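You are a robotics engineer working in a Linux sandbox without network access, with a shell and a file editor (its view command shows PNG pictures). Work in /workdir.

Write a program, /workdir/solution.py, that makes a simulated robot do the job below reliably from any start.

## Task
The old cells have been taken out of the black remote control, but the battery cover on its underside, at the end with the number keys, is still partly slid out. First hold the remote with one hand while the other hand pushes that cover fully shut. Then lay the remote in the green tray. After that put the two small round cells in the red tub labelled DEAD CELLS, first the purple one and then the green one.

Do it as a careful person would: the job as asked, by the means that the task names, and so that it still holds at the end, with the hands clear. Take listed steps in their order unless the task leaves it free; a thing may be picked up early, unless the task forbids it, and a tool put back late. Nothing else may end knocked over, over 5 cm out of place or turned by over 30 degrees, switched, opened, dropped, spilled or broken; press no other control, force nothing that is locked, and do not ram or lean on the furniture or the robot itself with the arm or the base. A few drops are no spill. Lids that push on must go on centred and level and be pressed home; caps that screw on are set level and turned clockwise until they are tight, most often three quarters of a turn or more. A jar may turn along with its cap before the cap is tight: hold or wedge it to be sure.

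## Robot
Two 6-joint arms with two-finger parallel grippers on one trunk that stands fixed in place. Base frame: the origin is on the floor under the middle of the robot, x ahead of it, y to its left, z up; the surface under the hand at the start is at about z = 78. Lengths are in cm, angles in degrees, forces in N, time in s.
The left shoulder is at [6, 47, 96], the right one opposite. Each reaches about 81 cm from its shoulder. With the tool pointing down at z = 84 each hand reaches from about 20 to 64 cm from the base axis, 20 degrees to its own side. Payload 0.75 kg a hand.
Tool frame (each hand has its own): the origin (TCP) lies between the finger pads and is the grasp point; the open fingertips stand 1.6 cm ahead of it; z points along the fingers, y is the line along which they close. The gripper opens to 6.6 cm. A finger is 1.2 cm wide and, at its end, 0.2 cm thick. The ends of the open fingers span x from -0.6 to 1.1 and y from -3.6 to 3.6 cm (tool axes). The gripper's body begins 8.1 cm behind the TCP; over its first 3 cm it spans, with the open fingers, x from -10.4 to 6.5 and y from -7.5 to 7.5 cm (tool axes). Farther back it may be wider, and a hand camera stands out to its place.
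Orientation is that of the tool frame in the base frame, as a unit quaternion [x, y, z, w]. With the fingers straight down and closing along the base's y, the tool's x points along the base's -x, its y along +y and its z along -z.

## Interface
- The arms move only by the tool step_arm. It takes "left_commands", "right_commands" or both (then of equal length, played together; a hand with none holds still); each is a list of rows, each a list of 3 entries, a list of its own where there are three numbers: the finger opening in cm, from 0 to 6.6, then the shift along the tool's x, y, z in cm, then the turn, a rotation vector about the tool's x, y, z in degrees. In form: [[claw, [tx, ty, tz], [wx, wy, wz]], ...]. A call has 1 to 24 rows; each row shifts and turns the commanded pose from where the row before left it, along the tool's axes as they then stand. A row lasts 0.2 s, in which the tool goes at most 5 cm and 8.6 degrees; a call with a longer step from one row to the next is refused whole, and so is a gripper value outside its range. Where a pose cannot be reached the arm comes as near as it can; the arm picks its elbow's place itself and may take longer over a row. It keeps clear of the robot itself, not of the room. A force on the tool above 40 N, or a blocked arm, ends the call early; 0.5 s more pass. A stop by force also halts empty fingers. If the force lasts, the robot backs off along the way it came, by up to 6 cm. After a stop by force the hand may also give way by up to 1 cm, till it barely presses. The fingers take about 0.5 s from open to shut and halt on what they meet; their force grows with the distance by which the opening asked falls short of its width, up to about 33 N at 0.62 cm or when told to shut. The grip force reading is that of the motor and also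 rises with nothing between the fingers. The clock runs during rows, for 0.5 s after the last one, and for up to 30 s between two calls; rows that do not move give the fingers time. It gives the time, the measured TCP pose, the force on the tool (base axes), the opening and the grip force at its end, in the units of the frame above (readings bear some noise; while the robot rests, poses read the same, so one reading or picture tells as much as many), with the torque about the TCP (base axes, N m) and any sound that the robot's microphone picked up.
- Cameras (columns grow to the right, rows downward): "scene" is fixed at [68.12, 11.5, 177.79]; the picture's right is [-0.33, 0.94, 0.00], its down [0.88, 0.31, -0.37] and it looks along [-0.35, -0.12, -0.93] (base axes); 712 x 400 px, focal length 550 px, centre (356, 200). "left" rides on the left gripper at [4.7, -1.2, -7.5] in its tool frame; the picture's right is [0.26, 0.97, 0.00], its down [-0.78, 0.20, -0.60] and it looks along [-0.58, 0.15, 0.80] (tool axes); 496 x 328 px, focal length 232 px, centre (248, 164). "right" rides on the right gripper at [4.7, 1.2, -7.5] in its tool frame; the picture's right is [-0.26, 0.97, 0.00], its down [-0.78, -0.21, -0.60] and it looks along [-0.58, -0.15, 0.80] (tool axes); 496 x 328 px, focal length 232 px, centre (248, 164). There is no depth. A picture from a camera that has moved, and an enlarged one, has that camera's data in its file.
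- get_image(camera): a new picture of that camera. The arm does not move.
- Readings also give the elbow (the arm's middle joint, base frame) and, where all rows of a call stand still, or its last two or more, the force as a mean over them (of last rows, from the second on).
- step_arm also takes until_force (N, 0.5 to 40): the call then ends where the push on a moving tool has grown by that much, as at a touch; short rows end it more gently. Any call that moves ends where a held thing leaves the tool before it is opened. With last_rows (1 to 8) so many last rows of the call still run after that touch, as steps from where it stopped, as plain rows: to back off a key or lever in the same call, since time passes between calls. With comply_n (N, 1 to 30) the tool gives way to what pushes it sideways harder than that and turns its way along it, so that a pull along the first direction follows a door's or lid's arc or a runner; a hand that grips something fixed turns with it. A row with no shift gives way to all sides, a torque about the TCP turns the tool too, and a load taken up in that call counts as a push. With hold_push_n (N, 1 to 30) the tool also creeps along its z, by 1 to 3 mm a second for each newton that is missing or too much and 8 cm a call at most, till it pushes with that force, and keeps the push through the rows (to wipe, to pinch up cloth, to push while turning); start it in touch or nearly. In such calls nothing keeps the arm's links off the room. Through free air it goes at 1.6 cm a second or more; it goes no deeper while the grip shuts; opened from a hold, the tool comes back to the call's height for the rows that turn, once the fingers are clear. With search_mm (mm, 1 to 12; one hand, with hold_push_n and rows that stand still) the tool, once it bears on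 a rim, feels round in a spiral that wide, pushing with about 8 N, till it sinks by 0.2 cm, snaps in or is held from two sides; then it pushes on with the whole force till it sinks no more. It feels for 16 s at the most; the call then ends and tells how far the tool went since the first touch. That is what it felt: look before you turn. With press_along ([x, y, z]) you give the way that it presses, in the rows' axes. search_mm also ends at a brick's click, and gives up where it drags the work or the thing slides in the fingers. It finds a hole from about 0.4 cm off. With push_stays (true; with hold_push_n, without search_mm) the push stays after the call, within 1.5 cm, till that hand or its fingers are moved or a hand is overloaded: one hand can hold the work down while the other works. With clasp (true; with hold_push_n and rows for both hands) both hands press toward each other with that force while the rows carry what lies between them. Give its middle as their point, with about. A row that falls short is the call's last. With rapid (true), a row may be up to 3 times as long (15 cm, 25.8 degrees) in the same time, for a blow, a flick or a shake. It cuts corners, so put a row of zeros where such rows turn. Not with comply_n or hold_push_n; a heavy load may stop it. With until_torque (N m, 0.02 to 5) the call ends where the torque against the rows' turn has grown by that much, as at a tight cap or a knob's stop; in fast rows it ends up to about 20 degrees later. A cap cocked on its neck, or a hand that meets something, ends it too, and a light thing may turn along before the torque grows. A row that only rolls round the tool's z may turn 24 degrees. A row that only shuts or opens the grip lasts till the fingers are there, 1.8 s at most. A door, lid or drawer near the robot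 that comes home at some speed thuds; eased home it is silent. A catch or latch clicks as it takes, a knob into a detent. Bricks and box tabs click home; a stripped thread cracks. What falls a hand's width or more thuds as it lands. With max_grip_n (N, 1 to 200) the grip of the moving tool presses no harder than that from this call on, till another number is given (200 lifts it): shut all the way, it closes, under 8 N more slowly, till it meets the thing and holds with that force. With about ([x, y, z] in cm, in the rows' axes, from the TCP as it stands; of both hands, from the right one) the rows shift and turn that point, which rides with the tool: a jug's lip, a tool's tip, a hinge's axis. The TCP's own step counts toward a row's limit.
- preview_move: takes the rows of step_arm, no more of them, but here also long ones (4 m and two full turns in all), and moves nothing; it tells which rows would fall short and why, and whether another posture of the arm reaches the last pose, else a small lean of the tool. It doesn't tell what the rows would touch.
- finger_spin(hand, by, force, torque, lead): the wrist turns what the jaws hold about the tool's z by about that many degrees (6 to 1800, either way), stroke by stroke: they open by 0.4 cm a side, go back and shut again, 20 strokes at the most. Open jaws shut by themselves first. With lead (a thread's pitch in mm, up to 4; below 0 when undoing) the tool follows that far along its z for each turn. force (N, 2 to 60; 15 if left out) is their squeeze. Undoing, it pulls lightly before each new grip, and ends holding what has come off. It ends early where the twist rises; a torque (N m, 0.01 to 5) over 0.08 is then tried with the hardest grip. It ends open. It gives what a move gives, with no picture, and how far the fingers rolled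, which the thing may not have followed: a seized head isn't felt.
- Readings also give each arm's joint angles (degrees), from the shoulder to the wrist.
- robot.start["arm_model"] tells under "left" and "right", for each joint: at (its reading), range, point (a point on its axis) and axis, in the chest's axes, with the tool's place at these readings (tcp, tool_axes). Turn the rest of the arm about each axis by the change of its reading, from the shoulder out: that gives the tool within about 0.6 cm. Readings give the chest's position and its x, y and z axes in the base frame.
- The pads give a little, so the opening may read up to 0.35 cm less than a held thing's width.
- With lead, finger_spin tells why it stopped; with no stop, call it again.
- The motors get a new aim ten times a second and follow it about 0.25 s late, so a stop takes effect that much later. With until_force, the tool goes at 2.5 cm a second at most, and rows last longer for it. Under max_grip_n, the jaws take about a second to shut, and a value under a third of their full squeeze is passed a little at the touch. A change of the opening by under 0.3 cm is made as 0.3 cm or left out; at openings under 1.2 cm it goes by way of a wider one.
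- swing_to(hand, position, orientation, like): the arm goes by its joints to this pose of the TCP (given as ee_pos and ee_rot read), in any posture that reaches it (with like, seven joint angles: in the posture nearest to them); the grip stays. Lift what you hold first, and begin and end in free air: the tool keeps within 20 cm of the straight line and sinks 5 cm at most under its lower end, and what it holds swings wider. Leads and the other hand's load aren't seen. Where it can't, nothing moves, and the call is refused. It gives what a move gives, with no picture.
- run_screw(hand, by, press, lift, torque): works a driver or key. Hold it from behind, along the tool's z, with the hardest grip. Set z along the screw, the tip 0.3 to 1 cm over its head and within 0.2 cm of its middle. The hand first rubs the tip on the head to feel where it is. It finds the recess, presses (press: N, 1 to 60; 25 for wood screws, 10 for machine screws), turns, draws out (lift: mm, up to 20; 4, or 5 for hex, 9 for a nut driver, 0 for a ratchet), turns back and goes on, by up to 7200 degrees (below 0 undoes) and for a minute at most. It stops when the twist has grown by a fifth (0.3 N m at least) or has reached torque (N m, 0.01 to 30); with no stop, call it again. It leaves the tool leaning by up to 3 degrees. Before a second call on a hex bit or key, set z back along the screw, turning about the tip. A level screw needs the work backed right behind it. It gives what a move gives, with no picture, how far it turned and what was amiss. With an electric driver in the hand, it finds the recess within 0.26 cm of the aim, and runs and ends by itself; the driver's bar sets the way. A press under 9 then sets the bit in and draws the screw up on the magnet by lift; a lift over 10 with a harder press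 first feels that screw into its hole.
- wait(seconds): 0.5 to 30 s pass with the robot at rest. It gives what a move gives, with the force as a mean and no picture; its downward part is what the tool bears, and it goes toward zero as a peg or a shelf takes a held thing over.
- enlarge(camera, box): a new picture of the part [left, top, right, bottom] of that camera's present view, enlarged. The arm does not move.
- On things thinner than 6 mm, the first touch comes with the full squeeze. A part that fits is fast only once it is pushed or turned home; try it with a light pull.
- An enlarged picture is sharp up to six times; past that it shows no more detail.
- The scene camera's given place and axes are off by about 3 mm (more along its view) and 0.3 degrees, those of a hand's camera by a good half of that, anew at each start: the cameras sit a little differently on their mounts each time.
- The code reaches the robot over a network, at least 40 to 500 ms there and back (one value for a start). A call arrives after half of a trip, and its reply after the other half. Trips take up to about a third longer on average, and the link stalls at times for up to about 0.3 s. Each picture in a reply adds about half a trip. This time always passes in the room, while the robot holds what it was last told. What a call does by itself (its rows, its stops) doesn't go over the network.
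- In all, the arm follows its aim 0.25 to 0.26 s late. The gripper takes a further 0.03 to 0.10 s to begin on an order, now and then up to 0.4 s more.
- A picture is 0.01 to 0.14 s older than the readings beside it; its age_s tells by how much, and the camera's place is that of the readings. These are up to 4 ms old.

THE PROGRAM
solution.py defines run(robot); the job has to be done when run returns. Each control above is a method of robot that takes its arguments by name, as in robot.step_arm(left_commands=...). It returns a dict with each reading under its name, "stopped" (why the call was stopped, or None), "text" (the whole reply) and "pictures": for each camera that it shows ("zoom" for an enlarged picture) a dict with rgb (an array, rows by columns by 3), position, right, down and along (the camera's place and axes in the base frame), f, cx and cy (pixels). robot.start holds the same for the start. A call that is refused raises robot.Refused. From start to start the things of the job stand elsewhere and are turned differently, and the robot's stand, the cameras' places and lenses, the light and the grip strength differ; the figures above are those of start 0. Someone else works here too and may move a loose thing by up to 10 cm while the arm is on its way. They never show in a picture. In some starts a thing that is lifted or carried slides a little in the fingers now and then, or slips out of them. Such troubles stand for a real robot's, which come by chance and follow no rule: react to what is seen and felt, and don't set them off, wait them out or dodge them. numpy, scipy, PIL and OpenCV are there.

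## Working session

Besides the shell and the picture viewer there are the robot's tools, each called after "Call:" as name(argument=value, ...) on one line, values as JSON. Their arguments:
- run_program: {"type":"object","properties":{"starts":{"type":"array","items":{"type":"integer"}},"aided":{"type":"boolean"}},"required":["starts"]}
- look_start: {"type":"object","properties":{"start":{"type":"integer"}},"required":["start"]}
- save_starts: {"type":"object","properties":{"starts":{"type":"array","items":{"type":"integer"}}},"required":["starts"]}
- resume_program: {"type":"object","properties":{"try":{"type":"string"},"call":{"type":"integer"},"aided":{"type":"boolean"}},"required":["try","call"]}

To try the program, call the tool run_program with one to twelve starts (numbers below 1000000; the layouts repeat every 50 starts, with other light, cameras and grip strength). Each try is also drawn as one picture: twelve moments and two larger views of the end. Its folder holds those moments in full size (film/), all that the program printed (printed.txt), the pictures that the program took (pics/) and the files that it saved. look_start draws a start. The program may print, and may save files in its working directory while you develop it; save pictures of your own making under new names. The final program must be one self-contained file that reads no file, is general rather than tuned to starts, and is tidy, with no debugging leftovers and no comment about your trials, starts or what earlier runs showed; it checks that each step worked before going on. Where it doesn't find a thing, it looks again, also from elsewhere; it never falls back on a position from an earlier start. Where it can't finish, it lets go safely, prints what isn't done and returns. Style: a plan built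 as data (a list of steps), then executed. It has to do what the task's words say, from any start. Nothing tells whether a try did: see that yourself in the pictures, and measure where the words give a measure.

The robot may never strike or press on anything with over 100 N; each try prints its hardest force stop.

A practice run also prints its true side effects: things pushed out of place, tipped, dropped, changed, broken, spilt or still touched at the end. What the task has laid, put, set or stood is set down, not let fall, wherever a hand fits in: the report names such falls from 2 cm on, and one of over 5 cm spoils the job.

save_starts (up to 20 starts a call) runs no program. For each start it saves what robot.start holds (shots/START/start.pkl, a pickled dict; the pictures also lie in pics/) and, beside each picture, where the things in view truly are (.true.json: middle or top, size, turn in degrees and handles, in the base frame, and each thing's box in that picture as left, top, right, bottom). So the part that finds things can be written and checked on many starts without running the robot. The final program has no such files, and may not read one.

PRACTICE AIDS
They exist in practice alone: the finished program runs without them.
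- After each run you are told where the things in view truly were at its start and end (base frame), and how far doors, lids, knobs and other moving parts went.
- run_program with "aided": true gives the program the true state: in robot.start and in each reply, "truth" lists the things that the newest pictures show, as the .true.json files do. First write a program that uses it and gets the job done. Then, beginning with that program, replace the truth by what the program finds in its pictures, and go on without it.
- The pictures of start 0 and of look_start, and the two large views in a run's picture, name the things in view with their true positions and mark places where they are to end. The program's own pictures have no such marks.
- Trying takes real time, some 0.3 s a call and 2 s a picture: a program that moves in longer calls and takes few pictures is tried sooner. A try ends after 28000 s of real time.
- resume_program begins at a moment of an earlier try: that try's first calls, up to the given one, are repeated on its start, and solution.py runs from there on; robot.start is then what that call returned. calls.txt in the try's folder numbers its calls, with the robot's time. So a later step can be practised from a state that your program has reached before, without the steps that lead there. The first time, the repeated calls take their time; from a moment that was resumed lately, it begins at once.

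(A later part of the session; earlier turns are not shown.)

```bash
cd /workdir; ls; ls src tools dev; wc -l src/*; cat src/40_things.py
```

```text
dev
pics
runs
shots
solution.py
src
start0
tools
view
dev:
e1.py
e2.py
e3.py
e4.py
faults.py
faults2.py
kin.py
lib.py
lib0.py
reg.py
spy.py

src:
10_base.py
20_view.py
30_remote.py
40_things.py
50_arm.py
60_job.py
70_plan.py

tools:
brief.py
build.sh
data.py
mont.py
summ.py
t_cover.py
t_reg.py
t_remote.py
t_things.py
   74 src/10_base.py
  187 src/20_view.py
  147 src/30_remote.py
  121 src/40_things.py
  185 src/50_arm.py
  443 src/60_job.py
   51 src/70_plan.py
 1208 total


# ---------------------------------------------------------------- finding the tray, the tub and the cells

# hue from, hue to, least saturation
COLOURS = {"cloth": (190, 245, 0.3), "tray": (85, 165, 0.18), "tub": (-6, 20, 0.4),
           "purple": (300, 352, 0.27), "green": (98, 172, 0.27)}
# length, width, height
BINS = {"tray": (26.0, 20.0, 4.0), "tub": (11.0, 9.0, 6.0)}
CELLS = {"purple", "green"}
CELL_LENGTH, CELL_RADIUS, CELL_CAP = 4.4, 0.52, 1.05
CELL_SIZE = (CELL_LENGTH, 2 * CELL_RADIUS, 2 * CELL_RADIUS)


def colour_mask(rgb, name, glossy=False):
    """Where a picture has this colour. With glossy, also where a sheen makes it paler and tints it."""
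    low, high, saturation = COLOURS[name] + glossy * np.array([-10, 10 + 12 * (name == "purple"), -0.14])
    hsv = cv2.cvtColor(cv2.GaussianBlur(rgb.astype(np.float32) / 255, (0, 0), 0.7), cv2.COLOR_RGB2HSV)
    return ((hsv[..., 0] - low) % 360 < high - low) & (hsv[..., 1] > saturation) & (hsv[..., 2] > 0.12)


def bin_outline(name, place, camera):
    """The outline that a tray or tub shows to a camera, carried to the height of its rim."""
    length, width, height = BINS[name]
    rim = place.at(np.vstack([box_corners(length, width - 1, 0), box_corners(length - 1, width, 0)]))
    foot = rim - height * UP
    return np.vstack([rim, camera + (foot - camera) * (camera[2] - rim[0, 2]) / (camera[2] - foot[0, 2])])


def find_bin(views, name, near, reach):
    """The place of the rim of the tray or tub within reach of near, or None. Parts of it may be hidden."""
    length, width, height = BINS[name]
    signs = [colour_mask(view.rgb, name).astype(np.float32) - colour_mask(view.rgb, "cloth") for view in views]
    place, score = Place([near[0], near[1], TABLE + height], 0), 0
    stages = ((np.arange(0, 180, 6), reach, 0.4), (np.arange(-90, 90, 6), 2.5, 0.2), (np.arange(-5, 6), 1.2, 0.1))
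    for angles, reach, step in stages:
        found, margin = [], 2 * (1.0 + 0.8 * height)
        for yaw in place.yaw + angles:
            trial, total = Place(place.centre, yaw), 0
            small = Grid(trial, length + margin, width + margin, step)
            large = Grid(trial, length + margin + 2 * reach, width + margin + 2 * reach, step)
            for view, sign in zip(views, signs):
                inside = np.zeros(small.size[::-1], np.uint8)
                small.fill(inside, bin_outline(name, trial, view.position), 255)
                ring = cv2.dilate(inside, np.ones((2 * int(1.0 / step) + 1,) * 2, np.uint8))
                flat, seen = large.take(view, sign)
                total = total + cv2.matchTemplate(flat * seen, (2 * np.float32(inside) - ring) / 255, cv2.TM_CCORR)
            row, col = np.unravel_index(total.argmax(), total.shape)
            offset = np.array([col, row]) - (np.array(total.shape[::-1]) - 1) / 2
            found.append((total.max() * step ** 2, Place(large.points(large.middle + offset), yaw)))
        score, place = max(found, key=lambda match: match[0])
    return place if score > 0.45 * length * width else None


def outline_shape(outline):
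    """The middle, direction and size (length and width) of a level outline."""
    m = cv2.moments(np.float32(outline[:, :2] - outline[0, :2]))
    spread, ways = np.linalg.eigh(np.array([[m["mu20"], m["mu11"]], [m["mu11"], m["mu02"]]]) / m["m00"])
    return outline[0] + [m["m10"] / m["m00"], m["m01"] / m["m00"], 0], yaw_of(ways[:, 1]), np.sqrt(12 * spread[::-1])


def along_cell(cell):
    return cell.at(np.outer(np.linspace(-0.5, 0.5, 7), [CELL_LENGTH, 0, 0]))


def barrel_outline(cell, view):
    """The outline that a cell's coloured barrel shows to a camera, carried to the height of its axis."""
    axis, angles = heading(cell.yaw), np.radians(np.arange(-90, 91, 15))[:, None]
    side = np.cross(axis, view.position - cell.centre)
    side /= np.linalg.norm(side)
    arc = CELL_RADIUS * (np.cos(angles) * np.cross(side, axis) + np.sin(angles) * side)
    ends = cell.at([[0.15 - CELL_LENGTH / 2, 0, 0], [CELL_LENGTH / 2 - CELL_CAP, 0, 0]])
    return view.hit(view.project(np.vstack([ends[0] + arc, ends[1] + arc[::-1]])), cell.centre[2])


def match_cells(view, colour, near, reach, floor, glossy):
    """Matches (misfit, place) of cells of this colour within reach of near. Their yaw points to the pale cap."""
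    grid = Grid(Place([near[0], near[1], floor + CELL_RADIUS], 0), 2 * reach, 2 * reach, 0.05)
    share, seen = grid.take(view, np.uint8(colour_mask(view.rgb, colour, glossy)) * 255)
    bridge = np.ones((15, 15) if glossy else (7, 7), np.uint8)
    blobs = cv2.morphologyEx(np.uint8((share > 127) & seen), cv2.MORPH_CLOSE, bridge)
    blobs = cv2.morphologyEx(blobs, cv2.MORPH_OPEN, cv2.getStructuringElement(cv2.MORPH_ELLIPSE, (7, 7)))
    for contour in cv2.findContours(blobs, cv2.RETR_EXTERNAL, cv2.CHAIN_APPROX_NONE)[0]:
        if not 1.2 < cv2.contourArea(contour) * grid.step ** 2 < 12:
            continue
        middle, direction, size = outline_shape(grid.points(contour[:, 0]))
        beyond = heading(direction) * (size[0] / 2 + 0.5)
        ends = [Grid(Place(middle + sign * beyond, direction), 0.6, 0.6, 0.1).take(view)[0] for sign in (1, -1)]
        paleness = [end[..., :2].min(2).mean() for end in ends]
        cell = Place(middle, direction if paleness[0] > paleness[1] else direction + 180)
        for _ in range(8):
            drawn = outline_shape(barrel_outline(cell, view))
            cell = Place(cell.centre + middle - drawn[0], cell.yaw + 0.8 * wrap(direction - drawn[1], 180))
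        misfit = np.abs(np.log(size / drawn[2])) / [0.3, 0.6]
        around = np.zeros_like(share)
        grid.fill(around, cell.at(box_corners(CELL_LENGTH + 3, 4.5, 0)), 1)
        grid.fill(around, cell.at(box_corners(CELL_LENGTH + 0.6, 2.0, 0)), 0)
        alone = (share[around > 0] > 127).mean() < 0.08
        if misfit.max() < 1 and alone and np.linalg.norm(cell.centre[:2] - near[:2]) < reach:
            barrel = Grid(Place(middle, direction), 2.4, 0.6, 0.1).take(view)[0].max(2).mean()
            yield misfit.sum() + 2 * (max(paleness) < 0.9 * barrel), cell


def find_cell(view, colour, near, reach, floor=TABLE, close_up=False):
    """The place of the likeliest cell of this colour within reach of near, or None."""
    matches = [match for glossy in {False, close_up} for match in match_cells(view, colour, near, reach, floor, glossy)]
    return min(matches, key=lambda match: match[0], default=(0, None))[1]


def cell_in_tub(view, colour, tub):
    """Points of a cell of this colour that show through the tub's opening, in the tub's frame; or None."""
    length, width, _ = BINS["tub"]
    cell = find_cell(view, colour, tub.centre, length / 2, BIN_FLOOR)
    if cell and (np.abs(tub.local(cell.centre)[:2]) < [length / 2, width / 2]).all():
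        return tub.local(along_cell(cell))
    grid = Grid(tub, length - 1, width - 1, 0.05)
    share, seen = grid.take(view, np.uint8(colour_mask(view.rgb, colour)) * 255)
    blob = np.argwhere(cv2.morphologyEx(np.uint8((share > 127) & seen), cv2.MORPH_OPEN, np.ones((5, 5), np.uint8)))
    if len(blob) * grid.step ** 2 < 0.3:
        return None
    return tub.local(view.hit(view.project(grid.points(blob[::len(blob) // 7, ::-1])), BIN_FLOOR + CELL_RADIUS))
```

```bash
cd /workdir; cat src/60_job.py
```

```text
# ---------------------------------------------------------------- choosing a pose

FINGER_TIP = 1.6
CRUISE = TABLE + 16


def hand_points(claw):
    """Points on the outside of the fingers and of the gripper's body, in the tool's frame."""
    fingers = [[0.25 + x * (0.6 + 0.27 * back), y * (claw / 2 + out * (0.2 + 0.365 * back)), FINGER_TIP - back]
               for back in np.arange(0, 7.1, 0.7) for x in (-1, 1) for y in (-1, 1) for out in (0, 1)]
    rail = [[x, y, -7.5] for x in (-2.5, 2.5) for y in np.linspace(-7.5, 7.5, 9)]
    mounts = [[x, y, z] for x, z in ((6.5, -7), (6.5, -11), (-6, -8), (-10.4, -8)) for y in (-3.5, 0, 3.5)]
    return np.array(fingers + rail + mounts)


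def overhead(arm, position, axes):
    """Joint angles from which the hand comes down to a pose, or None."""
    climb = max(0, CRUISE - position[2])
    angles = arm.solve(position + climb * UP, axes)
    return arm.solve(position + climb * axes[:, 2] / axes[2, 2], axes) if angles is None else angles


def easiest(arm, choices):
    """Of choices (cost, position, axes, ...) the one that costs least once the arm's effort is counted in."""
    def stretch(choice):
        return 0.25 * max(0, np.linalg.norm(choice[1] - 20 * choice[2][:, 2] - arm.chain.shoulder) - 56) ** 2

    best, least = None, np.inf
    for choice in sorted(choices, key=lambda choice: choice[0] + stretch(choice)):
        cost, position, axes = choice[:3]
        if cost + stretch(choice) >= least:
            break
        angles, back = arm.solve(position, axes), position - 9 * axes[:, 2]
        if all(way is not None for way in (angles, arm.solve(back, axes), overhead(arm, back, axes))):
            cost += stretch(choice) + 0.002 * abs(angles[5] - arm.angles[5]) + 0.1 * max(0, 25 - abs(angles[4]))
            best, least = (choice, cost) if cost < least else (best, least)
    if best is None:
        raise Trouble(f"it is out of the {arm.side} hand's reach")
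    return best[1:]


class Relief:
    """The things round a cell that the hand has to keep clear of, by their outlines and heights."""

    def __init__(self, job, cell, colour):
        self.grid, scene = Grid(Place([52, 0, TABLE], 0), 76, 130, 0.1), job.scene
        image, seen = self.grid.take(scene)
        level = np.log(cv2.GaussianBlur(image.astype(np.float32), (0, 0), 3) + 20)
        blue, blueness = level[..., 2], level[..., 2] - level[..., 0]
        clutter = (blueness < np.percentile(blueness[seen], 85) - 0.45) | (blue < np.percentile(blue[seen], 85) - 1.2)
        known = [(place, *CELL_SIZE) for name in CELLS - {colour} for place in find_cells(scene, name, *CELL_AREA)]
        known += [(place, *BINS[name]) for name, place in job.bins.items()]
        for place, length, width, height in known + [(cell, *CELL_SIZE)]:
            foot = place.at(box_corners(length + 1.5, width + 1.5, TABLE - place.centre[2]))
            clutter &= ~self.area(scene.hit(scene.project(np.vstack([foot, foot + height * UP])), TABLE))
        clutter = cv2.morphologyEx(np.uint8(clutter & seen), cv2.MORPH_OPEN, np.ones((9, 9), np.uint8)) > 0
        stand = clutter & self.area(job.stand.at(box_corners(REMOTE_LENGTH + 6, 16, 0)))
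        layers = [(self.area(place.at(box_corners(*size[:2], 0))), size[2]) for place, *size in known]
        self.layers = [(self.distance(mask) - self.distance(~mask), TABLE + height)
                       for mask, height in layers + [(clutter, 2.0), (stand, REMOTE_STAND)]]

    def area(self, points):
        mask = np.zeros(self.grid.size[::-1], np.uint8)
        self.grid.fill(mask, points, 255)
        return mask > 127

    def distance(self, mask):
        return cv2.distanceTransform(np.uint8(~mask), cv2.DIST_L2, 5).clip(0, 1000) * self.grid.step

    def room(self, points):
        """How near the points come to a thing; below zero, how deep they are in it."""
        col, row = np.rint(self.grid.cells(points)).astype(int).clip(0, np.array(self.grid.size) - 1).T
        return min(np.maximum(distance[row, col], points[:, 2] - top).min() for distance, top in self.layers)


def cell_grasps(cell, relief):
    """Ways to take a cell, by its sides or by its ends: (cost, position, axes, opening)."""
    ways = [(2.8 + abs(turned) / 16, turned, 0.0015 * turned ** 2) for turned in np.arange(-30, 31, 5)]
    ways += [(6.0, 90 + turned, 2.5 + 0.02 * turned ** 2) for turned in (-6, -3, 0, 3, 6)]
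    for claw, turned, cost in ways:
        hand = hand_points(claw)
        for yaw in cell.yaw + turned + np.array([0, 180]):
            for pitch in range(-30, 46, 5):
                for roll in range(-15, 16, 5):
                    axes = tool_axes(yaw, pitch, roll)
                    position = cell_pinch(cell, axes, claw)
                    tight = max(0, 0.7 - relief.room(position + hand @ axes.T))
                    leaning = (0.0004 if pitch > 0 else 0.002) * pitch ** 2 + (0.006 if claw < 5 else 0.024) * roll ** 2
                    yield cost + leaning + 5 * tight + 5 * tight ** 2, position, axes, claw


def cell_pinch(cell, axes, claw):
    """Where the TCP is when the pads lie beside the cell and the lowest fingertip is on the table."""
    under_cell = [0.25 + np.clip(-1.25 * axes[2, 0] - 0.2, 0, 0.65), 0, FINGER_TIP]
    lowest = (hand_points(claw)[:8] @ axes.T)[:, 2].min()
    return np.r_[(cell.centre - axes @ under_cell)[:2], cell.centre[2] - CELL_RADIUS - lowest]


def remote_grasps(remote, ways):
    """Ways to take the remote by its sides, over its middle: (cost, position, axes)."""
    for yaw in ways:
        for pitch in range(0, 36, 5):
            for roll in (-4, 0, 4):
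                axes = tool_axes(yaw, pitch, roll)
                lowest = (hand_points(REMOTE_WIDTH)[:8] @ axes.T)[:, 2].min()
                lean = np.degrees(np.arccos(np.clip(-remote.axes[2] @ axes[:, 2], -1, 1)))
                cost = 0.003 * (pitch - 25) ** 2 + 0.01 * roll ** 2 + 0.006 * max(0, lean - 30) ** 2
                yield cost, remote.at([0, 0, -1.35 - lowest]), remote.axes @ axes


def tub_drops(tub, claw, held, avoid):
    """Ways to set a cell on the tub's floor, away from some points: (cost, position, axes).
    held: points along the cell, in the tool's frame."""
    hand, inside = hand_points(claw), np.array(BINS["tub"][:2]) / 2 - 0.4
    for yaw in tub.yaw + np.array([90, -90]):
        for pitch in range(0, 31, 5):
            for roll in range(-10, 11, 5):
                axes = tool_axes(yaw, pitch, roll)
                underside = held @ axes.T - CELL_RADIUS * UP
                points = np.vstack([hand @ axes.T, underside])
                height = BIN_FLOOR + (0.2 if claw < 3 else 0.6) - points[:, 2].min()
                fall = height + underside[:, 2].mean() - BIN_FLOOR
                in_tub, low = (points[points[:, 2] + height < z] for z in (tub.centre[2] + 0.6, BIN_FLOOR + 1.6))
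                for along in np.arange(-2.5, 2.6, 0.5):
                    for across in np.arange(-2.5, 2.6, 0.5):
                        position = np.r_[tub.at([along, across, 0])[:2], height]
                        room = (inside - np.abs(tub.local(position + in_tub)[:, :2])).min()
                        gap = np.linalg.norm((position + low)[:, None, :2] - avoid[:, :2], axis=2).min()
                        tight = 4 * max(0, 1.1 - room) ** 2 + max(0, 1.5 - gap) ** 2
                        yield fall + tight + 0.003 * roll ** 2, position, axes


# ---------------------------------------------------------------- the robot and what it knows

PARK = np.array([80, -15, 100, 0, 95, 0.0])
BIN_AREAS = {"tray": ((44, 28), 28), "tub": ((42, -30), 27)}
CELL_AREA = ((46, -24), 36)
LOOKOUTS = {"left": [(32, 8), (32, 32), (44, 20)], "right": [(32, -14), (30, -36), (44, -26)]}


class Job:
    """The two arms and what is known of the things."""

    def __init__(self, robot):
        self.robot = robot
        self.left, self.right = Arm(robot, "left"), Arm(robot, "right")
        self.scene = self.cloth = None                      # the last picture of the table, and the cloth in it
        self.remote = self.stand = self.likeness = None     # the remote's place, its first place and its looks
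        self.clicked = self.cover_shut = False
        self.bins = {}                                      # the places of the tray and the tub
        self.taken_at = {}                                  # for a hand that holds something, the pose of its grasp
        self.held_cell = None                               # points along the held cell, in the tool's frame
        self.released = set()                               # what has been set down where it belongs
        self.in_tub = {}                                    # points along each cell in the tub, in the tub's frame

    def glance(self):
        return View.of(self.robot.get_image(camera="scene"))

    def survey(self):
        """Takes both hands out of the way and makes a sharp picture of the whole table."""
        for arm in (self.right, self.left):
            self.park(arm)
        whole = self.glance()
        high, wide = whole.rgb.shape[:2]
        boxes = [[int(left * wide), int(top * high), int((left + 0.36) * wide), int((top + 0.36) * high)]
                 for left in (0, 0.32, 0.64) for top in (0, 0.32, 0.64)]
        self.scene = stitch(whole, [View.of(self.robot.enlarge(camera="scene", box=box)) for box in boxes])
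        self.cloth = cloth_sheet(self.scene)

    def views(self, arm, spots):
        """The last picture of the whole table, then the hand's pictures from above these spots."""
        yield self.scene
        for spot in spots:
            position, axes = np.r_[spot[:2], CRUISE + 2], tool_axes(yaw_of(spot - arm.chain.shoulder[:2]) / 2, -10)
            if arm.solve(position, axes) is not None:
                self.approach(arm, position, axes)
                yield arm.look([self.cloth])[0]

    def seek(self, what, arm, find):
        """Looks for a thing, from elsewhere too if need be. Returns its place and the picture that shows it."""
        for view in self.views(arm, np.array(LOOKOUTS[arm.side])):
            place = find(view)
            if place is not None:
                return place, view
        raise Trouble(f"the {what} is not to be seen")

    def seek_bin(self, name, arm):
        self.bins[name] = self.seek(name, arm, lambda view: find_bin([view], name, *BIN_AREAS[name]))[0]
        return self.bins[name]

    def rise(self, arm):
        """Draws the hand back along its fingers and lifts it above everything."""
        if arm.position[2] < CRUISE - 2:
            arm.line(arm.position - min(8, CRUISE - arm.position[2]) * arm.axes[:, 2])
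        if arm.position[2] < CRUISE - 2:
            arm.line(np.r_[arm.position[:2], CRUISE], pace=3)

    def park(self, arm):
        if np.abs(arm.angles - PARK).max() > 5:
            self.rise(arm)
            arm.swing(PARK)

    def approach(self, arm, position, axes, claw=OPEN):
        """Brings a hand above a pose. If it is empty, it takes this opening on the way."""
        self.rise(arm)
        above = overhead(arm, position, axes)
        if above is None:
            raise Trouble(f"the {arm.side} hand cannot get above it")
        arm.swing(above, claw=None if arm.side in self.taken_at else claw)

    def let_go(self, arm):
        """Sets what a hand still holds back where it was taken, and opens it."""
        if arm.side in self.taken_at and arm.width > 0.4:
            position, axes = self.taken_at[arm.side]
            if np.linalg.norm(arm.position - position) > 2.5:
                self.approach(arm, position - 4 * axes[:, 2], axes)
                arm.line(position - 4 * axes[:, 2], axes)
            arm.line(position, axes, pace=1, touch=True)
            arm.grip(min(OPEN, arm.width + 1.8))
        self.taken_at.pop(arm.side, None)

    def withdraw(self):
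        """Lets go of everything and takes both hands out of the way."""
        for arm in (self.right, self.left):
            self.let_go(arm)
            self.park(arm)


def carry(arm, what, position, axes, swing=False, **options):
    """Moves a hand that holds something, and makes sure that it still does."""
    width = arm.width
    if swing:
        arm.swing(arm.reach(position, axes), pace=3)
    else:
        arm.line(position, axes, **options)
    if arm.width < max(0.4, width - 0.5):
        raise Trouble(f"the {what} slipped out of the {arm.side} hand")


# ---------------------------------------------------------------- the remote

def locate_remote(job):
    def find(view):
        return (job.likeness and job.likeness.find(view)) or find_remote(view)

    job.remote, view = job.seek("remote", job.left, find)
    if job.likeness is None:
        job.likeness, job.stand = Likeness(view, job.remote), job.remote
    return job.remote


def hold_remote(job):
    """Takes the remote by its sides with the left hand, unless that holds it already."""
    left = job.left
    if "left" in job.taken_at:
        return
    job.seek_bin("tray", left)
    remote = locate_remote(job)
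    position, axes = easiest(left, remote_grasps(remote, (0, 180) if job.cover_shut else (0,)))
    sheets = [job.likeness.sheet(remote)] + [job.cloth] * bool(remote.axes[2, 2] > 0.9999)
    job.approach(left, position - 10 * axes[:, 2], axes)
    left.look([job.cloth])
    for back in (6, 3, 0):
        left.line(position - back * axes[:, 2], axes)
        if left.look(sheets)[1][0] < 12:
            raise Trouble("the remote is not where it was seen")
    left.grip(0, rest=6)
    job.taken_at["left"] = left.position, left.axes
    if abs(left.width - REMOTE_WIDTH) > 0.5:
        raise Trouble("the left hand did not get the remote")


def bare_cover(job):
    """Lifts the remote unless its cover stands out over its support. Returns where the remote then is."""
    remote, left = job.remote, job.left
    beyond = Grid(Place(remote.at([REMOTE_LENGTH / 2 + 1.5, 0, -REMOTE_HEIGHT]), remote.yaw), 3, 9, 0.2)
    cloth = beyond.take(job.scene, np.float32(colour_mask(job.scene.rgb, "cloth")))[0].mean()
    if remote.centre[2] == REMOTE_RESTS[0] and cloth > 0.15:
        return remote
    raised = Place(np.r_[remote.centre[:2], REMOTE_RESTS[0] + 2.5], remote.yaw)
    carry(left, "remote", raised.at(remote.local(left.position)), raised.axes @ remote.axes.T @ left.axes, pace=1)
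    return raised


def push_cover(job):
    """Pushes the cover's edge with the right hand's shut fingertips until it clicks."""
    left, right, remote = job.left, job.right, bare_cover(job)
    axes, inward = tool_axes(remote.yaw, -28), -heading(remote.yaw)
    tip = axes @ [1.0, 0, 0.9]
    out, edge = 2.0, remote.at([REMOTE_LENGTH / 2 + 2, 0, 0.05 - REMOTE_HEIGHT])
    job.approach(right, edge - tip - 4 * inward + 9 * UP, axes, 0)
    right.look([job.cloth])
    for gap, above in ((1.2, 3), (1.3, 0)):
        right.line(edge - tip - gap * inward + above * UP, axes)
        seen = cover_out(right.look([job.cloth])[0], remote)
        out, edge = seen if seen and seen[0] > COVER_FLUSH else (out, edge)
    for extra in (3, 4, 5):
        for depth in np.arange(0, out + extra, 0.5):
            home = right.heard_click
            if right.press(edge - tip + depth * inward, axes) or home:
                break
        job.clicked = job.clicked or home or right.heard_click
        right.line(right.position - 2 * inward + 0.3 * UP, axes)
        left.follow(right.reply)
        if abs(left.width - REMOTE_WIDTH) > 0.5:
            raise Trouble("the remote slipped out of the left hand")
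        seen = cover_out(right.look([job.cloth])[0], remote)
        if seen and seen[0] > COVER_FLUSH:
            out, edge = seen
        elif job.clicked or (seen and seen[0] < COVER_FLUSH / 2 and extra == 5):
            job.cover_shut = True
            return
        right.line(edge - tip - inward, axes)
    raise Trouble("the cover did not shut")


def clear_right_hand(job):
    job.park(job.right)


def cover_is_shut(job):
    return job.cover_shut


def hand_on_remote(job, pose):
    """The left hand's pose as if the remote still lay where it was seen, from the hand's picture."""
    left, (position, axes) = job.left, pose
    view, back = View.of(job.robot.get_image(camera="left")), axes @ left.read_axes.T
    view = View(view.rgb, position + back @ (view.position - left.read_position), back @ view.axes, view.lens)
    fix, agreed = register(view, position, [job.likeness.sheet(job.remote)], np.zeros(6))
    return (position + fix[:3], turn(fix[3:]) @ axes) if agreed[0] >= 12 else pose


def lay_remote(job):
    """Carries the remote over the tray, following the tray if it has been moved, and sets it on its floor."""
    left, remote = job.left, job.remote
    move = partial(carry, left, "remote")

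    def in_tray(pose):
        tray = job.bins["tray"]
        goal = Place(np.r_[tray.centre[:2], BIN_FLOOR + REMOTE_HEIGHT], remote.yaw + wrap(tray.yaw - remote.yaw, 180))
        return goal.at(remote.local(pose[0])), goal.axes @ remote.axes.T @ pose[1]

    grasp = hand_on_remote(job, job.taken_at["left"])
    height = max(left.position[2], TABLE + BINS["tray"][2] + REMOTE_HEIGHT) + 2
    move(np.r_[left.position[:2], height], grasp[1], pace=1)
    for _ in range(4):
        position, axes = in_tray(grasp)
        move(np.r_[position[:2], height], axes, pace=1.5)
        grasp, before = hand_on_remote(job, grasp), job.bins["tray"]
        job.bins["tray"] = find_bin([job.glance()], "tray", before.centre, 14) or before
        if job.bins["tray"].near(before, 1, 8):
            break
    position, axes = in_tray(grasp)
    move(position + 4.5 * UP, axes, pace=1.5)
    left.look([job.cloth])
    position, axes = in_tray(hand_on_remote(job, grasp))
    move(position + 1.2 * UP, axes, pace=1)
    move(position - 0.1 * UP, axes, pace=0.5, touch=True)
    left.grip(OPEN)
    del job.taken_at["left"]
    job.released.add("remote")


def remote_is_in_tray(job):
    if "remote" not in job.released:
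        return False
    tray = job.seek_bin("tray", job.left)
    corners = tray.local(locate_remote(job).at(box_corners(REMOTE_LENGTH, REMOTE_WIDTH, 0)))
    return (np.abs(corners[:, :2]) < np.array(BINS["tray"][:2]) / 2).all() and (corners[:, 2] < 0).all()


# ---------------------------------------------------------------- the cells

def pick_cell(job, colour):
    """Takes a cell with the right hand, looking at it again on the way down."""
    right = job.right
    if "right" in job.taken_at:
        return
    job.seek_bin("tub", right)
    cell = job.seek(colour + " cell", right, lambda view: next(iter(find_cells(view, colour, *CELL_AREA)), None))[0]
    _, axes, claw = easiest(right, cell_grasps(cell, Relief(job, cell, colour)))
    job.approach(right, cell_pinch(cell, axes, claw) - 8 * axes[:, 2], axes, claw)
    right.look([job.cloth])
    for back in (8, 4.5, 2):
        right.line(cell_pinch(cell, axes, claw) - back * axes[:, 2], axes)
        seen = find_cells(right.look([job.cloth])[0], colour, cell.centre, 5)
        if not (seen and seen[0].near(cell, 1.5, 12)):
            raise Trouble(f"the {colour} cell is not where it was seen")
        cell = Place(seen[0].centre, cell.yaw)
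    position = cell_pinch(cell, axes, claw)
    right.line(position - 0.2 * UP, axes, pace=0.7, touch=True)
    if right.position[2] > position[2] + 0.55:
        raise Trouble(f"the fingers do not get down beside the {colour} cell")
    right.grip(0, rest=5)
    job.taken_at["right"] = right.position, right.axes
    job.held_cell = (along_cell(cell) - right.position) @ right.axes
    if not (0.6 < right.width < 1.3 or abs(right.width - CELL_LENGTH) < 0.5):
        raise Trouble(f"the right hand did not get the {colour} cell")


def put_cell(job, colour):
    """Carries the cell over the tub, following the tub if it has been moved, and sets it on its floor."""
    right, width = job.right, job.right.width
    move = partial(carry, right, colour + " cell")
    move(right.position - 8 * right.axes[:, 2], None, pace=1.5)
    height = TABLE + BINS["tub"][2] + 5.5
    move(np.r_[right.position[:2], height], None)
    for _ in range(4):
        before = job.bins["tub"]
        avoid = before.at(np.vstack(list(job.in_tub.values()) or [[0, 0, 0]]))
        position, axes = easiest(right, tub_drops(before, width + 0.8, job.held_cell, avoid))
        move(np.r_[position[:2], height], axes, swing=True)
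        right.look([job.cloth])
        move(np.r_[position[:2], height], axes)
        tub = find_bin([right.look([job.cloth])[0], job.glance()], "tub", before.centre, 14)
        if tub is None:
            raise Trouble("the tub is not where it was seen")
        job.bins["tub"] = tub = Place(tub.centre, before.yaw + wrap(tub.yaw - before.yaw, 180))
        if tub.near(before, 1, 8):
            break
    position, axes = tub.at(before.local(position)), turn([0, 0, tub.yaw - before.yaw]) @ axes
    move(np.r_[position[:2], height - 2], axes)
    move(position + 1.5 * UP, axes, pace=1.5)
    move(position, axes, pace=0.7, touch=True)
    right.grip(right.width + 0.9)
    del job.taken_at["right"]
    job.released.add(colour)
    right.line(right.position + 9 * UP, pace=1.5)


def cell_is_in_tub(job, colour):
    tub = job.seek_bin("tub", job.right)
    for view in job.views(job.right, tub.centre[:2] + np.array([[-2, 0], [2, 4], [2, -4]])):
        points = cell_in_tub(view, colour, tub)
        if points is not None:
            job.in_tub[colour] = points
            return True
        if colour not in job.released and find_cells(view, colour, *CELL_AREA):
            return False
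    return False
```

```bash
cd /workdir; cat src/10_base.py src/50_arm.py src/70_plan.py
```

```text
"""Shuts the remote's battery cover, lays the remote in the green tray and puts the two cells in the red tub.

Things are found in the scene camera's pictures. The hands' pictures are matched against those, which tells
where each hand truly is. Lengths are in cm and angles in degrees, in the base frame. PLAN, at the end, lists
the steps.
"""
from collections import namedtuple
from functools import partial

import cv2
import numpy as np
from scipy.optimize import least_squares
from scipy.spatial.transform import Rotation

TABLE = 78.0
BIN_FLOOR = TABLE + 0.35
UP = np.array([0.0, 0.0, 1.0])


class Trouble(Exception):
    """A step did not work as planned."""


# ---------------------------------------------------------------- geometry

def turn(vector):
    """Rotation matrix of a rotation vector in degrees."""
    return cv2.Rodrigues(np.radians(np.asarray(vector, float)))[0]


def turn_vector(matrix):
    return np.degrees(Rotation.from_matrix(matrix).as_rotvec())


def heading(yaw):
    return np.array([np.cos(np.radians(yaw)), np.sin(np.radians(yaw)), 0.0])


def yaw_of(vector):
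    return float(np.degrees(np.arctan2(vector[1], vector[0])))


def wrap(angle, period=360.0):
    return (angle + period / 2) % period - period / 2


def tool_axes(yaw, pitch=0.0, roll=0.0):
    """Fingers down with the camera's side facing away from yaw, then leant toward yaw and sideways."""
    return turn([0, 0, yaw]) @ turn([roll, 0, 0]) @ turn([0, -pitch, 0]) @ np.diag([-1.0, 1.0, -1.0])


class Place:
    """Where a thing lies: its middle, the direction of its long side and, if it is not level, its lean."""

    def __init__(self, centre, yaw, lean=np.eye(3)):
        self.centre, self.yaw, self.axes = np.array(centre, float), float(yaw), turn([0, 0, yaw]) @ lean

    @classmethod
    def of(cls, centre, axes):
        yaw = yaw_of(axes[:, 0])
        return cls(centre, yaw, turn([0, 0, -yaw]) @ axes)

    def at(self, local):
        return self.centre + np.asarray(local, float) @ self.axes.T

    def local(self, points):
        return (np.asarray(points, float) - self.centre) @ self.axes

    def near(self, other, distance, angle):
        return np.linalg.norm(self.centre - other.centre) < distance and abs(wrap(self.yaw - other.yaw, 180)) < angle


def box_corners(length, width, z):
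    return np.array([[a * length / 2, b * width / 2, z] for a, b in ((1, 1), (1, -1), (-1, -1), (-1, 1))])


# ---------------------------------------------------------------- moving an arm

JOINTS = [0, 1, 3, 4, 5, 6]
PLAY = np.array([0.16, 1.18, 0.48, 0.22, 0.27, 0.2])    # how far friction keeps each joint behind its command
OPEN = 6.6


class Chain:
    """The kinematics of one arm."""

    def __init__(self, start, side):
        model, chest = start["arm_model"][side], np.array(start["chest position"], float)
        self.rest, self.limits = np.array(model["at"])[JOINTS], np.array(model["range"])[JOINTS]
        self.points = np.array(model["point"])[JOINTS] + chest
        self.axes = np.array(model["axis"])[JOINTS]
        self.axes /= np.linalg.norm(self.axes, axis=1, keepdims=True)
        self.tcp = np.array(model["tcp"]) + chest
        self.tool = Rotation.from_matrix(np.array(model["tool_axes"]).T).as_matrix()
        self.shoulder = self.points[1]

    def forward(self, angles):
        """The TCP, the tool's axes and the Jacobian."""
        rotation, shift, axes, points = np.eye(3), np.zeros(3), [], []
        for axis, point, angle in zip(self.axes, self.points, angles - self.rest):
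            axes.append(rotation @ axis)
            points.append(rotation @ point + shift)
            rotation = rotation @ turn(axis * angle)
            shift = points[-1] - rotation @ point
        tcp = rotation @ self.tcp + shift
        jacobian = np.vstack([np.radians(np.cross(axes, tcp - np.array(points))).T, np.array(axes).T])
        return tcp, rotation @ self.tool, jacobian

    def inverse(self, position, axes, angles):
        angles = np.array(angles, float)
        for _ in range(40):
            tcp, tool, jacobian = self.forward(angles)
            error = np.r_[position - tcp, turn_vector(axes @ tool.T)]
            if np.abs(error).max() < 2e-3:
                return angles
            step = np.linalg.solve(jacobian.T @ jacobian + 1e-5 * np.eye(6), jacobian.T @ error)
            angles += step * min(1, 15 / np.abs(step).max())
        return None


class Arm:
    """Moves a hand in true poses: it makes up for the joints' friction and for what the readings are off."""

    def __init__(self, robot, side):
        self.robot, self.side = robot, side
        self.chain = Chain(robot.start, side)
        self.claw = OPEN
        self.lead = np.zeros(6)                             # commanded less measured joint angles
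        self.offset = np.zeros(6)                           # true less measured joint angles
        self.shift, self.twist = np.zeros(3), np.eye(3)     # what the offsets leave unexplained
        self.note(robot.start)
        self.aim = self.angles

    def note(self, reply):
        self.reply = reply
        self.read_position = np.array(reply[self.side + "_ee_pos"], float)
        self.read_axes = Rotation.from_quat(reply[self.side + "_ee_rot"]).as_matrix()
        self.width, self.heard_click = reply[self.side + "_width"], "click" in str(reply.get("heard"))
        rough = np.array(reply[self.side + "_joint angles"], float)[JOINTS]
        fine = self.chain.inverse(self.read_position, self.read_axes, rough)
        self.angles = rough if fine is None else fine

    def follow(self, reply):
        """Takes readings from a call that did not command this arm."""
        command = self.angles + self.lead
        self.note(reply)
        self.lead = command - self.angles

    @property
    def position(self):
        return self.chain.forward(self.angles + self.offset)[0] + self.shift

    @property
    def axes(self):
        return self.chain.forward(self.angles + self.offset)[1] @ self.twist

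    def solve(self, position, axes, near=None):
        """Joint angles for a true pose, or None where the arm cannot take it with ease."""
        position, axes = position - self.shift, axes @ self.twist.T
        wrist = position - 20 * axes[:, 2] - self.chain.shoulder
        if np.linalg.norm(wrist) > 60:
            return None
        if near is None:
            sign, bearing = -self.chain.axes[0][2], yaw_of(wrist)
            near = np.array([-sign * bearing, 30, 70, 0, 65, sign * wrap(yaw_of(axes[:, 1]) - 90 - bearing)])
        angles = self.chain.inverse(position, axes, near + self.offset)
        if angles is None:
            return None
        angles, (low, high) = angles - self.offset, self.chain.limits.T
        return angles if (angles > low + 3).all() and (angles < high - 3).all() else None

    def reach(self, position, axes, near=None):
        angles = self.solve(position, axes, near)
        if angles is None:
            raise Trouble(f"the {self.side} hand cannot reach there")
        return angles

    def shares(self, angles, pace):
        """How far along the way to these joint angles each row ends: about pace cm a row, easing in and out."""
        distance = np.linalg.norm(self.chain.forward(angles)[0] - self.read_position)
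        count = int(np.ceil(1.4 * max(distance / pace, np.abs(angles - self.angles).max() / (2 * pace), 1)))
        return (1 - np.cos(np.linspace(0, np.pi, count + 1)[1:])) / 2

    def line(self, position, axes=None, pace=2.0, **options):
        """Moves straight to a pose."""
        start, start_axes, path = self.position, self.axes, [self.angles]
        axes = start_axes if axes is None else axes
        change = turn_vector(start_axes.T @ axes)
        for share in self.shares(self.reach(position, axes, self.angles), pace):
            path.append(self.reach(start + share * (position - start), start_axes @ turn(share * change), path[-1]))
        self.play(path, **options)

    def swing(self, angles, pace=4.0, **options):
        """Moves by the joints."""
        path = [self.angles + share * (angles - self.angles) for share in self.shares(angles, pace)]
        self.play([self.angles] + path, **options)

    def play(self, path, claw=None, touch=False, rest=1, **options):
        """Runs along joint angles. With touch, something may hold the hand back at the very end."""
        self.claw = self.claw if claw is None else float(claw)
        lead, turning, commands = self.lead.copy(), path[0].copy(), [path[0] + self.lead]
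        for angles in path[1:]:
            moving = np.abs(angles - turning) > 0.08
            lead = np.where(moving, np.sign(angles - turning) * PLAY, lead.clip(-PLAY, PLAY))
            turning = np.where(moving, angles, turning)
            commands.append(angles + lead)
        stopped = self.send(commands, rest, **options)
        self.aim, self.lead = path[-1], commands[-1] - self.angles
        if stopped:
            self.lead = np.zeros(6)
            raise Trouble(stopped)
        if not touch:
            moved = np.abs(self.angles - path[0]) > 0.3
            self.lead = np.where(moved, lead, self.lead.clip(-PLAY, PLAY))

    def press(self, position, axes):
        """Takes the command one step on toward a pose, whatever holds the hand back."""
        angles, command = self.reach(position, axes, self.angles), self.angles + self.lead
        aim = angles + np.sign(angles - self.aim) * PLAY
        stopped = self.send([command, aim], 1)
        self.aim, self.lead = angles, (np.zeros(6) if stopped else aim - self.angles)
        return stopped

    def send(self, commands, rest, **options):
        """Sends commanded joint angles as rows. Returns why they were cut short, if they were."""
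        rows, poses = [], [self.chain.forward(angles)[:2] for angles in commands]
        for (start, axes), (end, end_axes) in zip(poses, poses[1:]):
            change = turn_vector(axes.T @ end_axes)
            count = int(np.ceil(max(np.linalg.norm(end - start) / 4.8, np.linalg.norm(change) / 8.4, 1e-6)))
            for index in range(count):
                shift = (axes @ turn(change * index / count)).T @ (end - start) / count
                rows.append([self.claw, shift.tolist(), (change / count).tolist()])
        rows += [[self.claw, [0, 0, 0], [0, 0, 0]]] * rest
        for first in range(0, len(rows), 24):
            self.note(self.robot.step_arm(**{self.side + "_commands": rows[first:first + 24]}, **options))
            if self.reply["stopped"] or "out of reach" in self.reply["text"]:
                return self.reply["stopped"] or "out of reach"
        return None

    def grip(self, claw, rest=4, **options):
        self.claw = float(claw)
        command = self.angles + self.lead
        stopped = self.send([command], rest, **options)
        self.lead = command - self.angles
        return stopped

    def look(self, sheets):
        """Takes a picture and learns the hand's true pose from it. Returns it with the patches that agreed."""
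        view = View.of(self.robot.get_image(camera=self.side))
        guess = np.r_[self.position - self.read_position, turn_vector(self.axes @ self.read_axes.T)]
        fix, agreed = register(view, self.read_position, sheets, guess)
        if agreed.sum() < 10 or np.linalg.norm(fix[:3] - guess[:3]) > 4 or np.linalg.norm(fix[3:]) > 16:
            return view.moved(self.read_position, guess), agreed * 0
        weights, prior = np.array([2.5, 2.5, 2.5, 1, 1, 1]), np.diag([0.5, 0.5, 0.5, 0.25, 0.25, 0.25])
        jacobian = self.chain.forward(self.angles)[2] * weights[:, None]
        self.offset = np.linalg.solve(jacobian.T @ jacobian + prior ** 2, jacobian.T @ (weights * fix))
        tcp, tool, _ = self.chain.forward(self.angles + self.offset)
        self.shift, self.twist = self.read_position + fix[:3] - tcp, tool.T @ turn(fix[3:]) @ self.read_axes
        return view.moved(self.read_position, fix), agreed


# ---------------------------------------------------------------- the plan

TRIES = 5
Step = namedtuple("Step", "name actions check")


def table_is_seen(job):
    return job.cloth is not None


def cell_step(colour):
    pick, put, check = (partial(action, colour=colour) for action in (pick_cell, put_cell, cell_is_in_tub))
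    return Step(f"put the {colour} cell in the tub", [pick, put, Job.survey], check)


PLAN = [
    Step("look over the table", [Job.survey], table_is_seen),
    Step("shut the battery cover", [hold_remote, push_cover, clear_right_hand], cover_is_shut),
    Step("lay the remote in the green tray", [hold_remote, lay_remote, Job.survey], remote_is_in_tray),
    cell_step("purple"),
    cell_step("green"),
]


def attempt(job, name, actions):
    """Runs actions up to the first that goes wrong. Returns whether all ran, and what the last one gave."""
    try:
        return True, [action(job) for action in actions][-1]
    except Exception as trouble:
        print(f"While trying to {name}: {trouble}")
        return False, None


def carry_out(job, step):
    """Repeats a step until its check is passed, from a fresh look after any trouble."""
    for _ in range(TRIES):
        if not attempt(job, step.name, step.actions)[0]:
            attempt(job, "start afresh", [Job.withdraw, Job.survey])
        if attempt(job, step.name, [step.check])[1]:
            return True
    return False


def run(robot):
    job, left_to_do = Job(robot), list(PLAN)
    while left_to_do and carry_out(job, left_to_do[0]):
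        left_to_do.pop(0)
    attempt(job, "take the hands away", [Job.withdraw])
    print("Not done: " + "; ".join(step.name for step in left_to_do) if left_to_do else "All done.")
```

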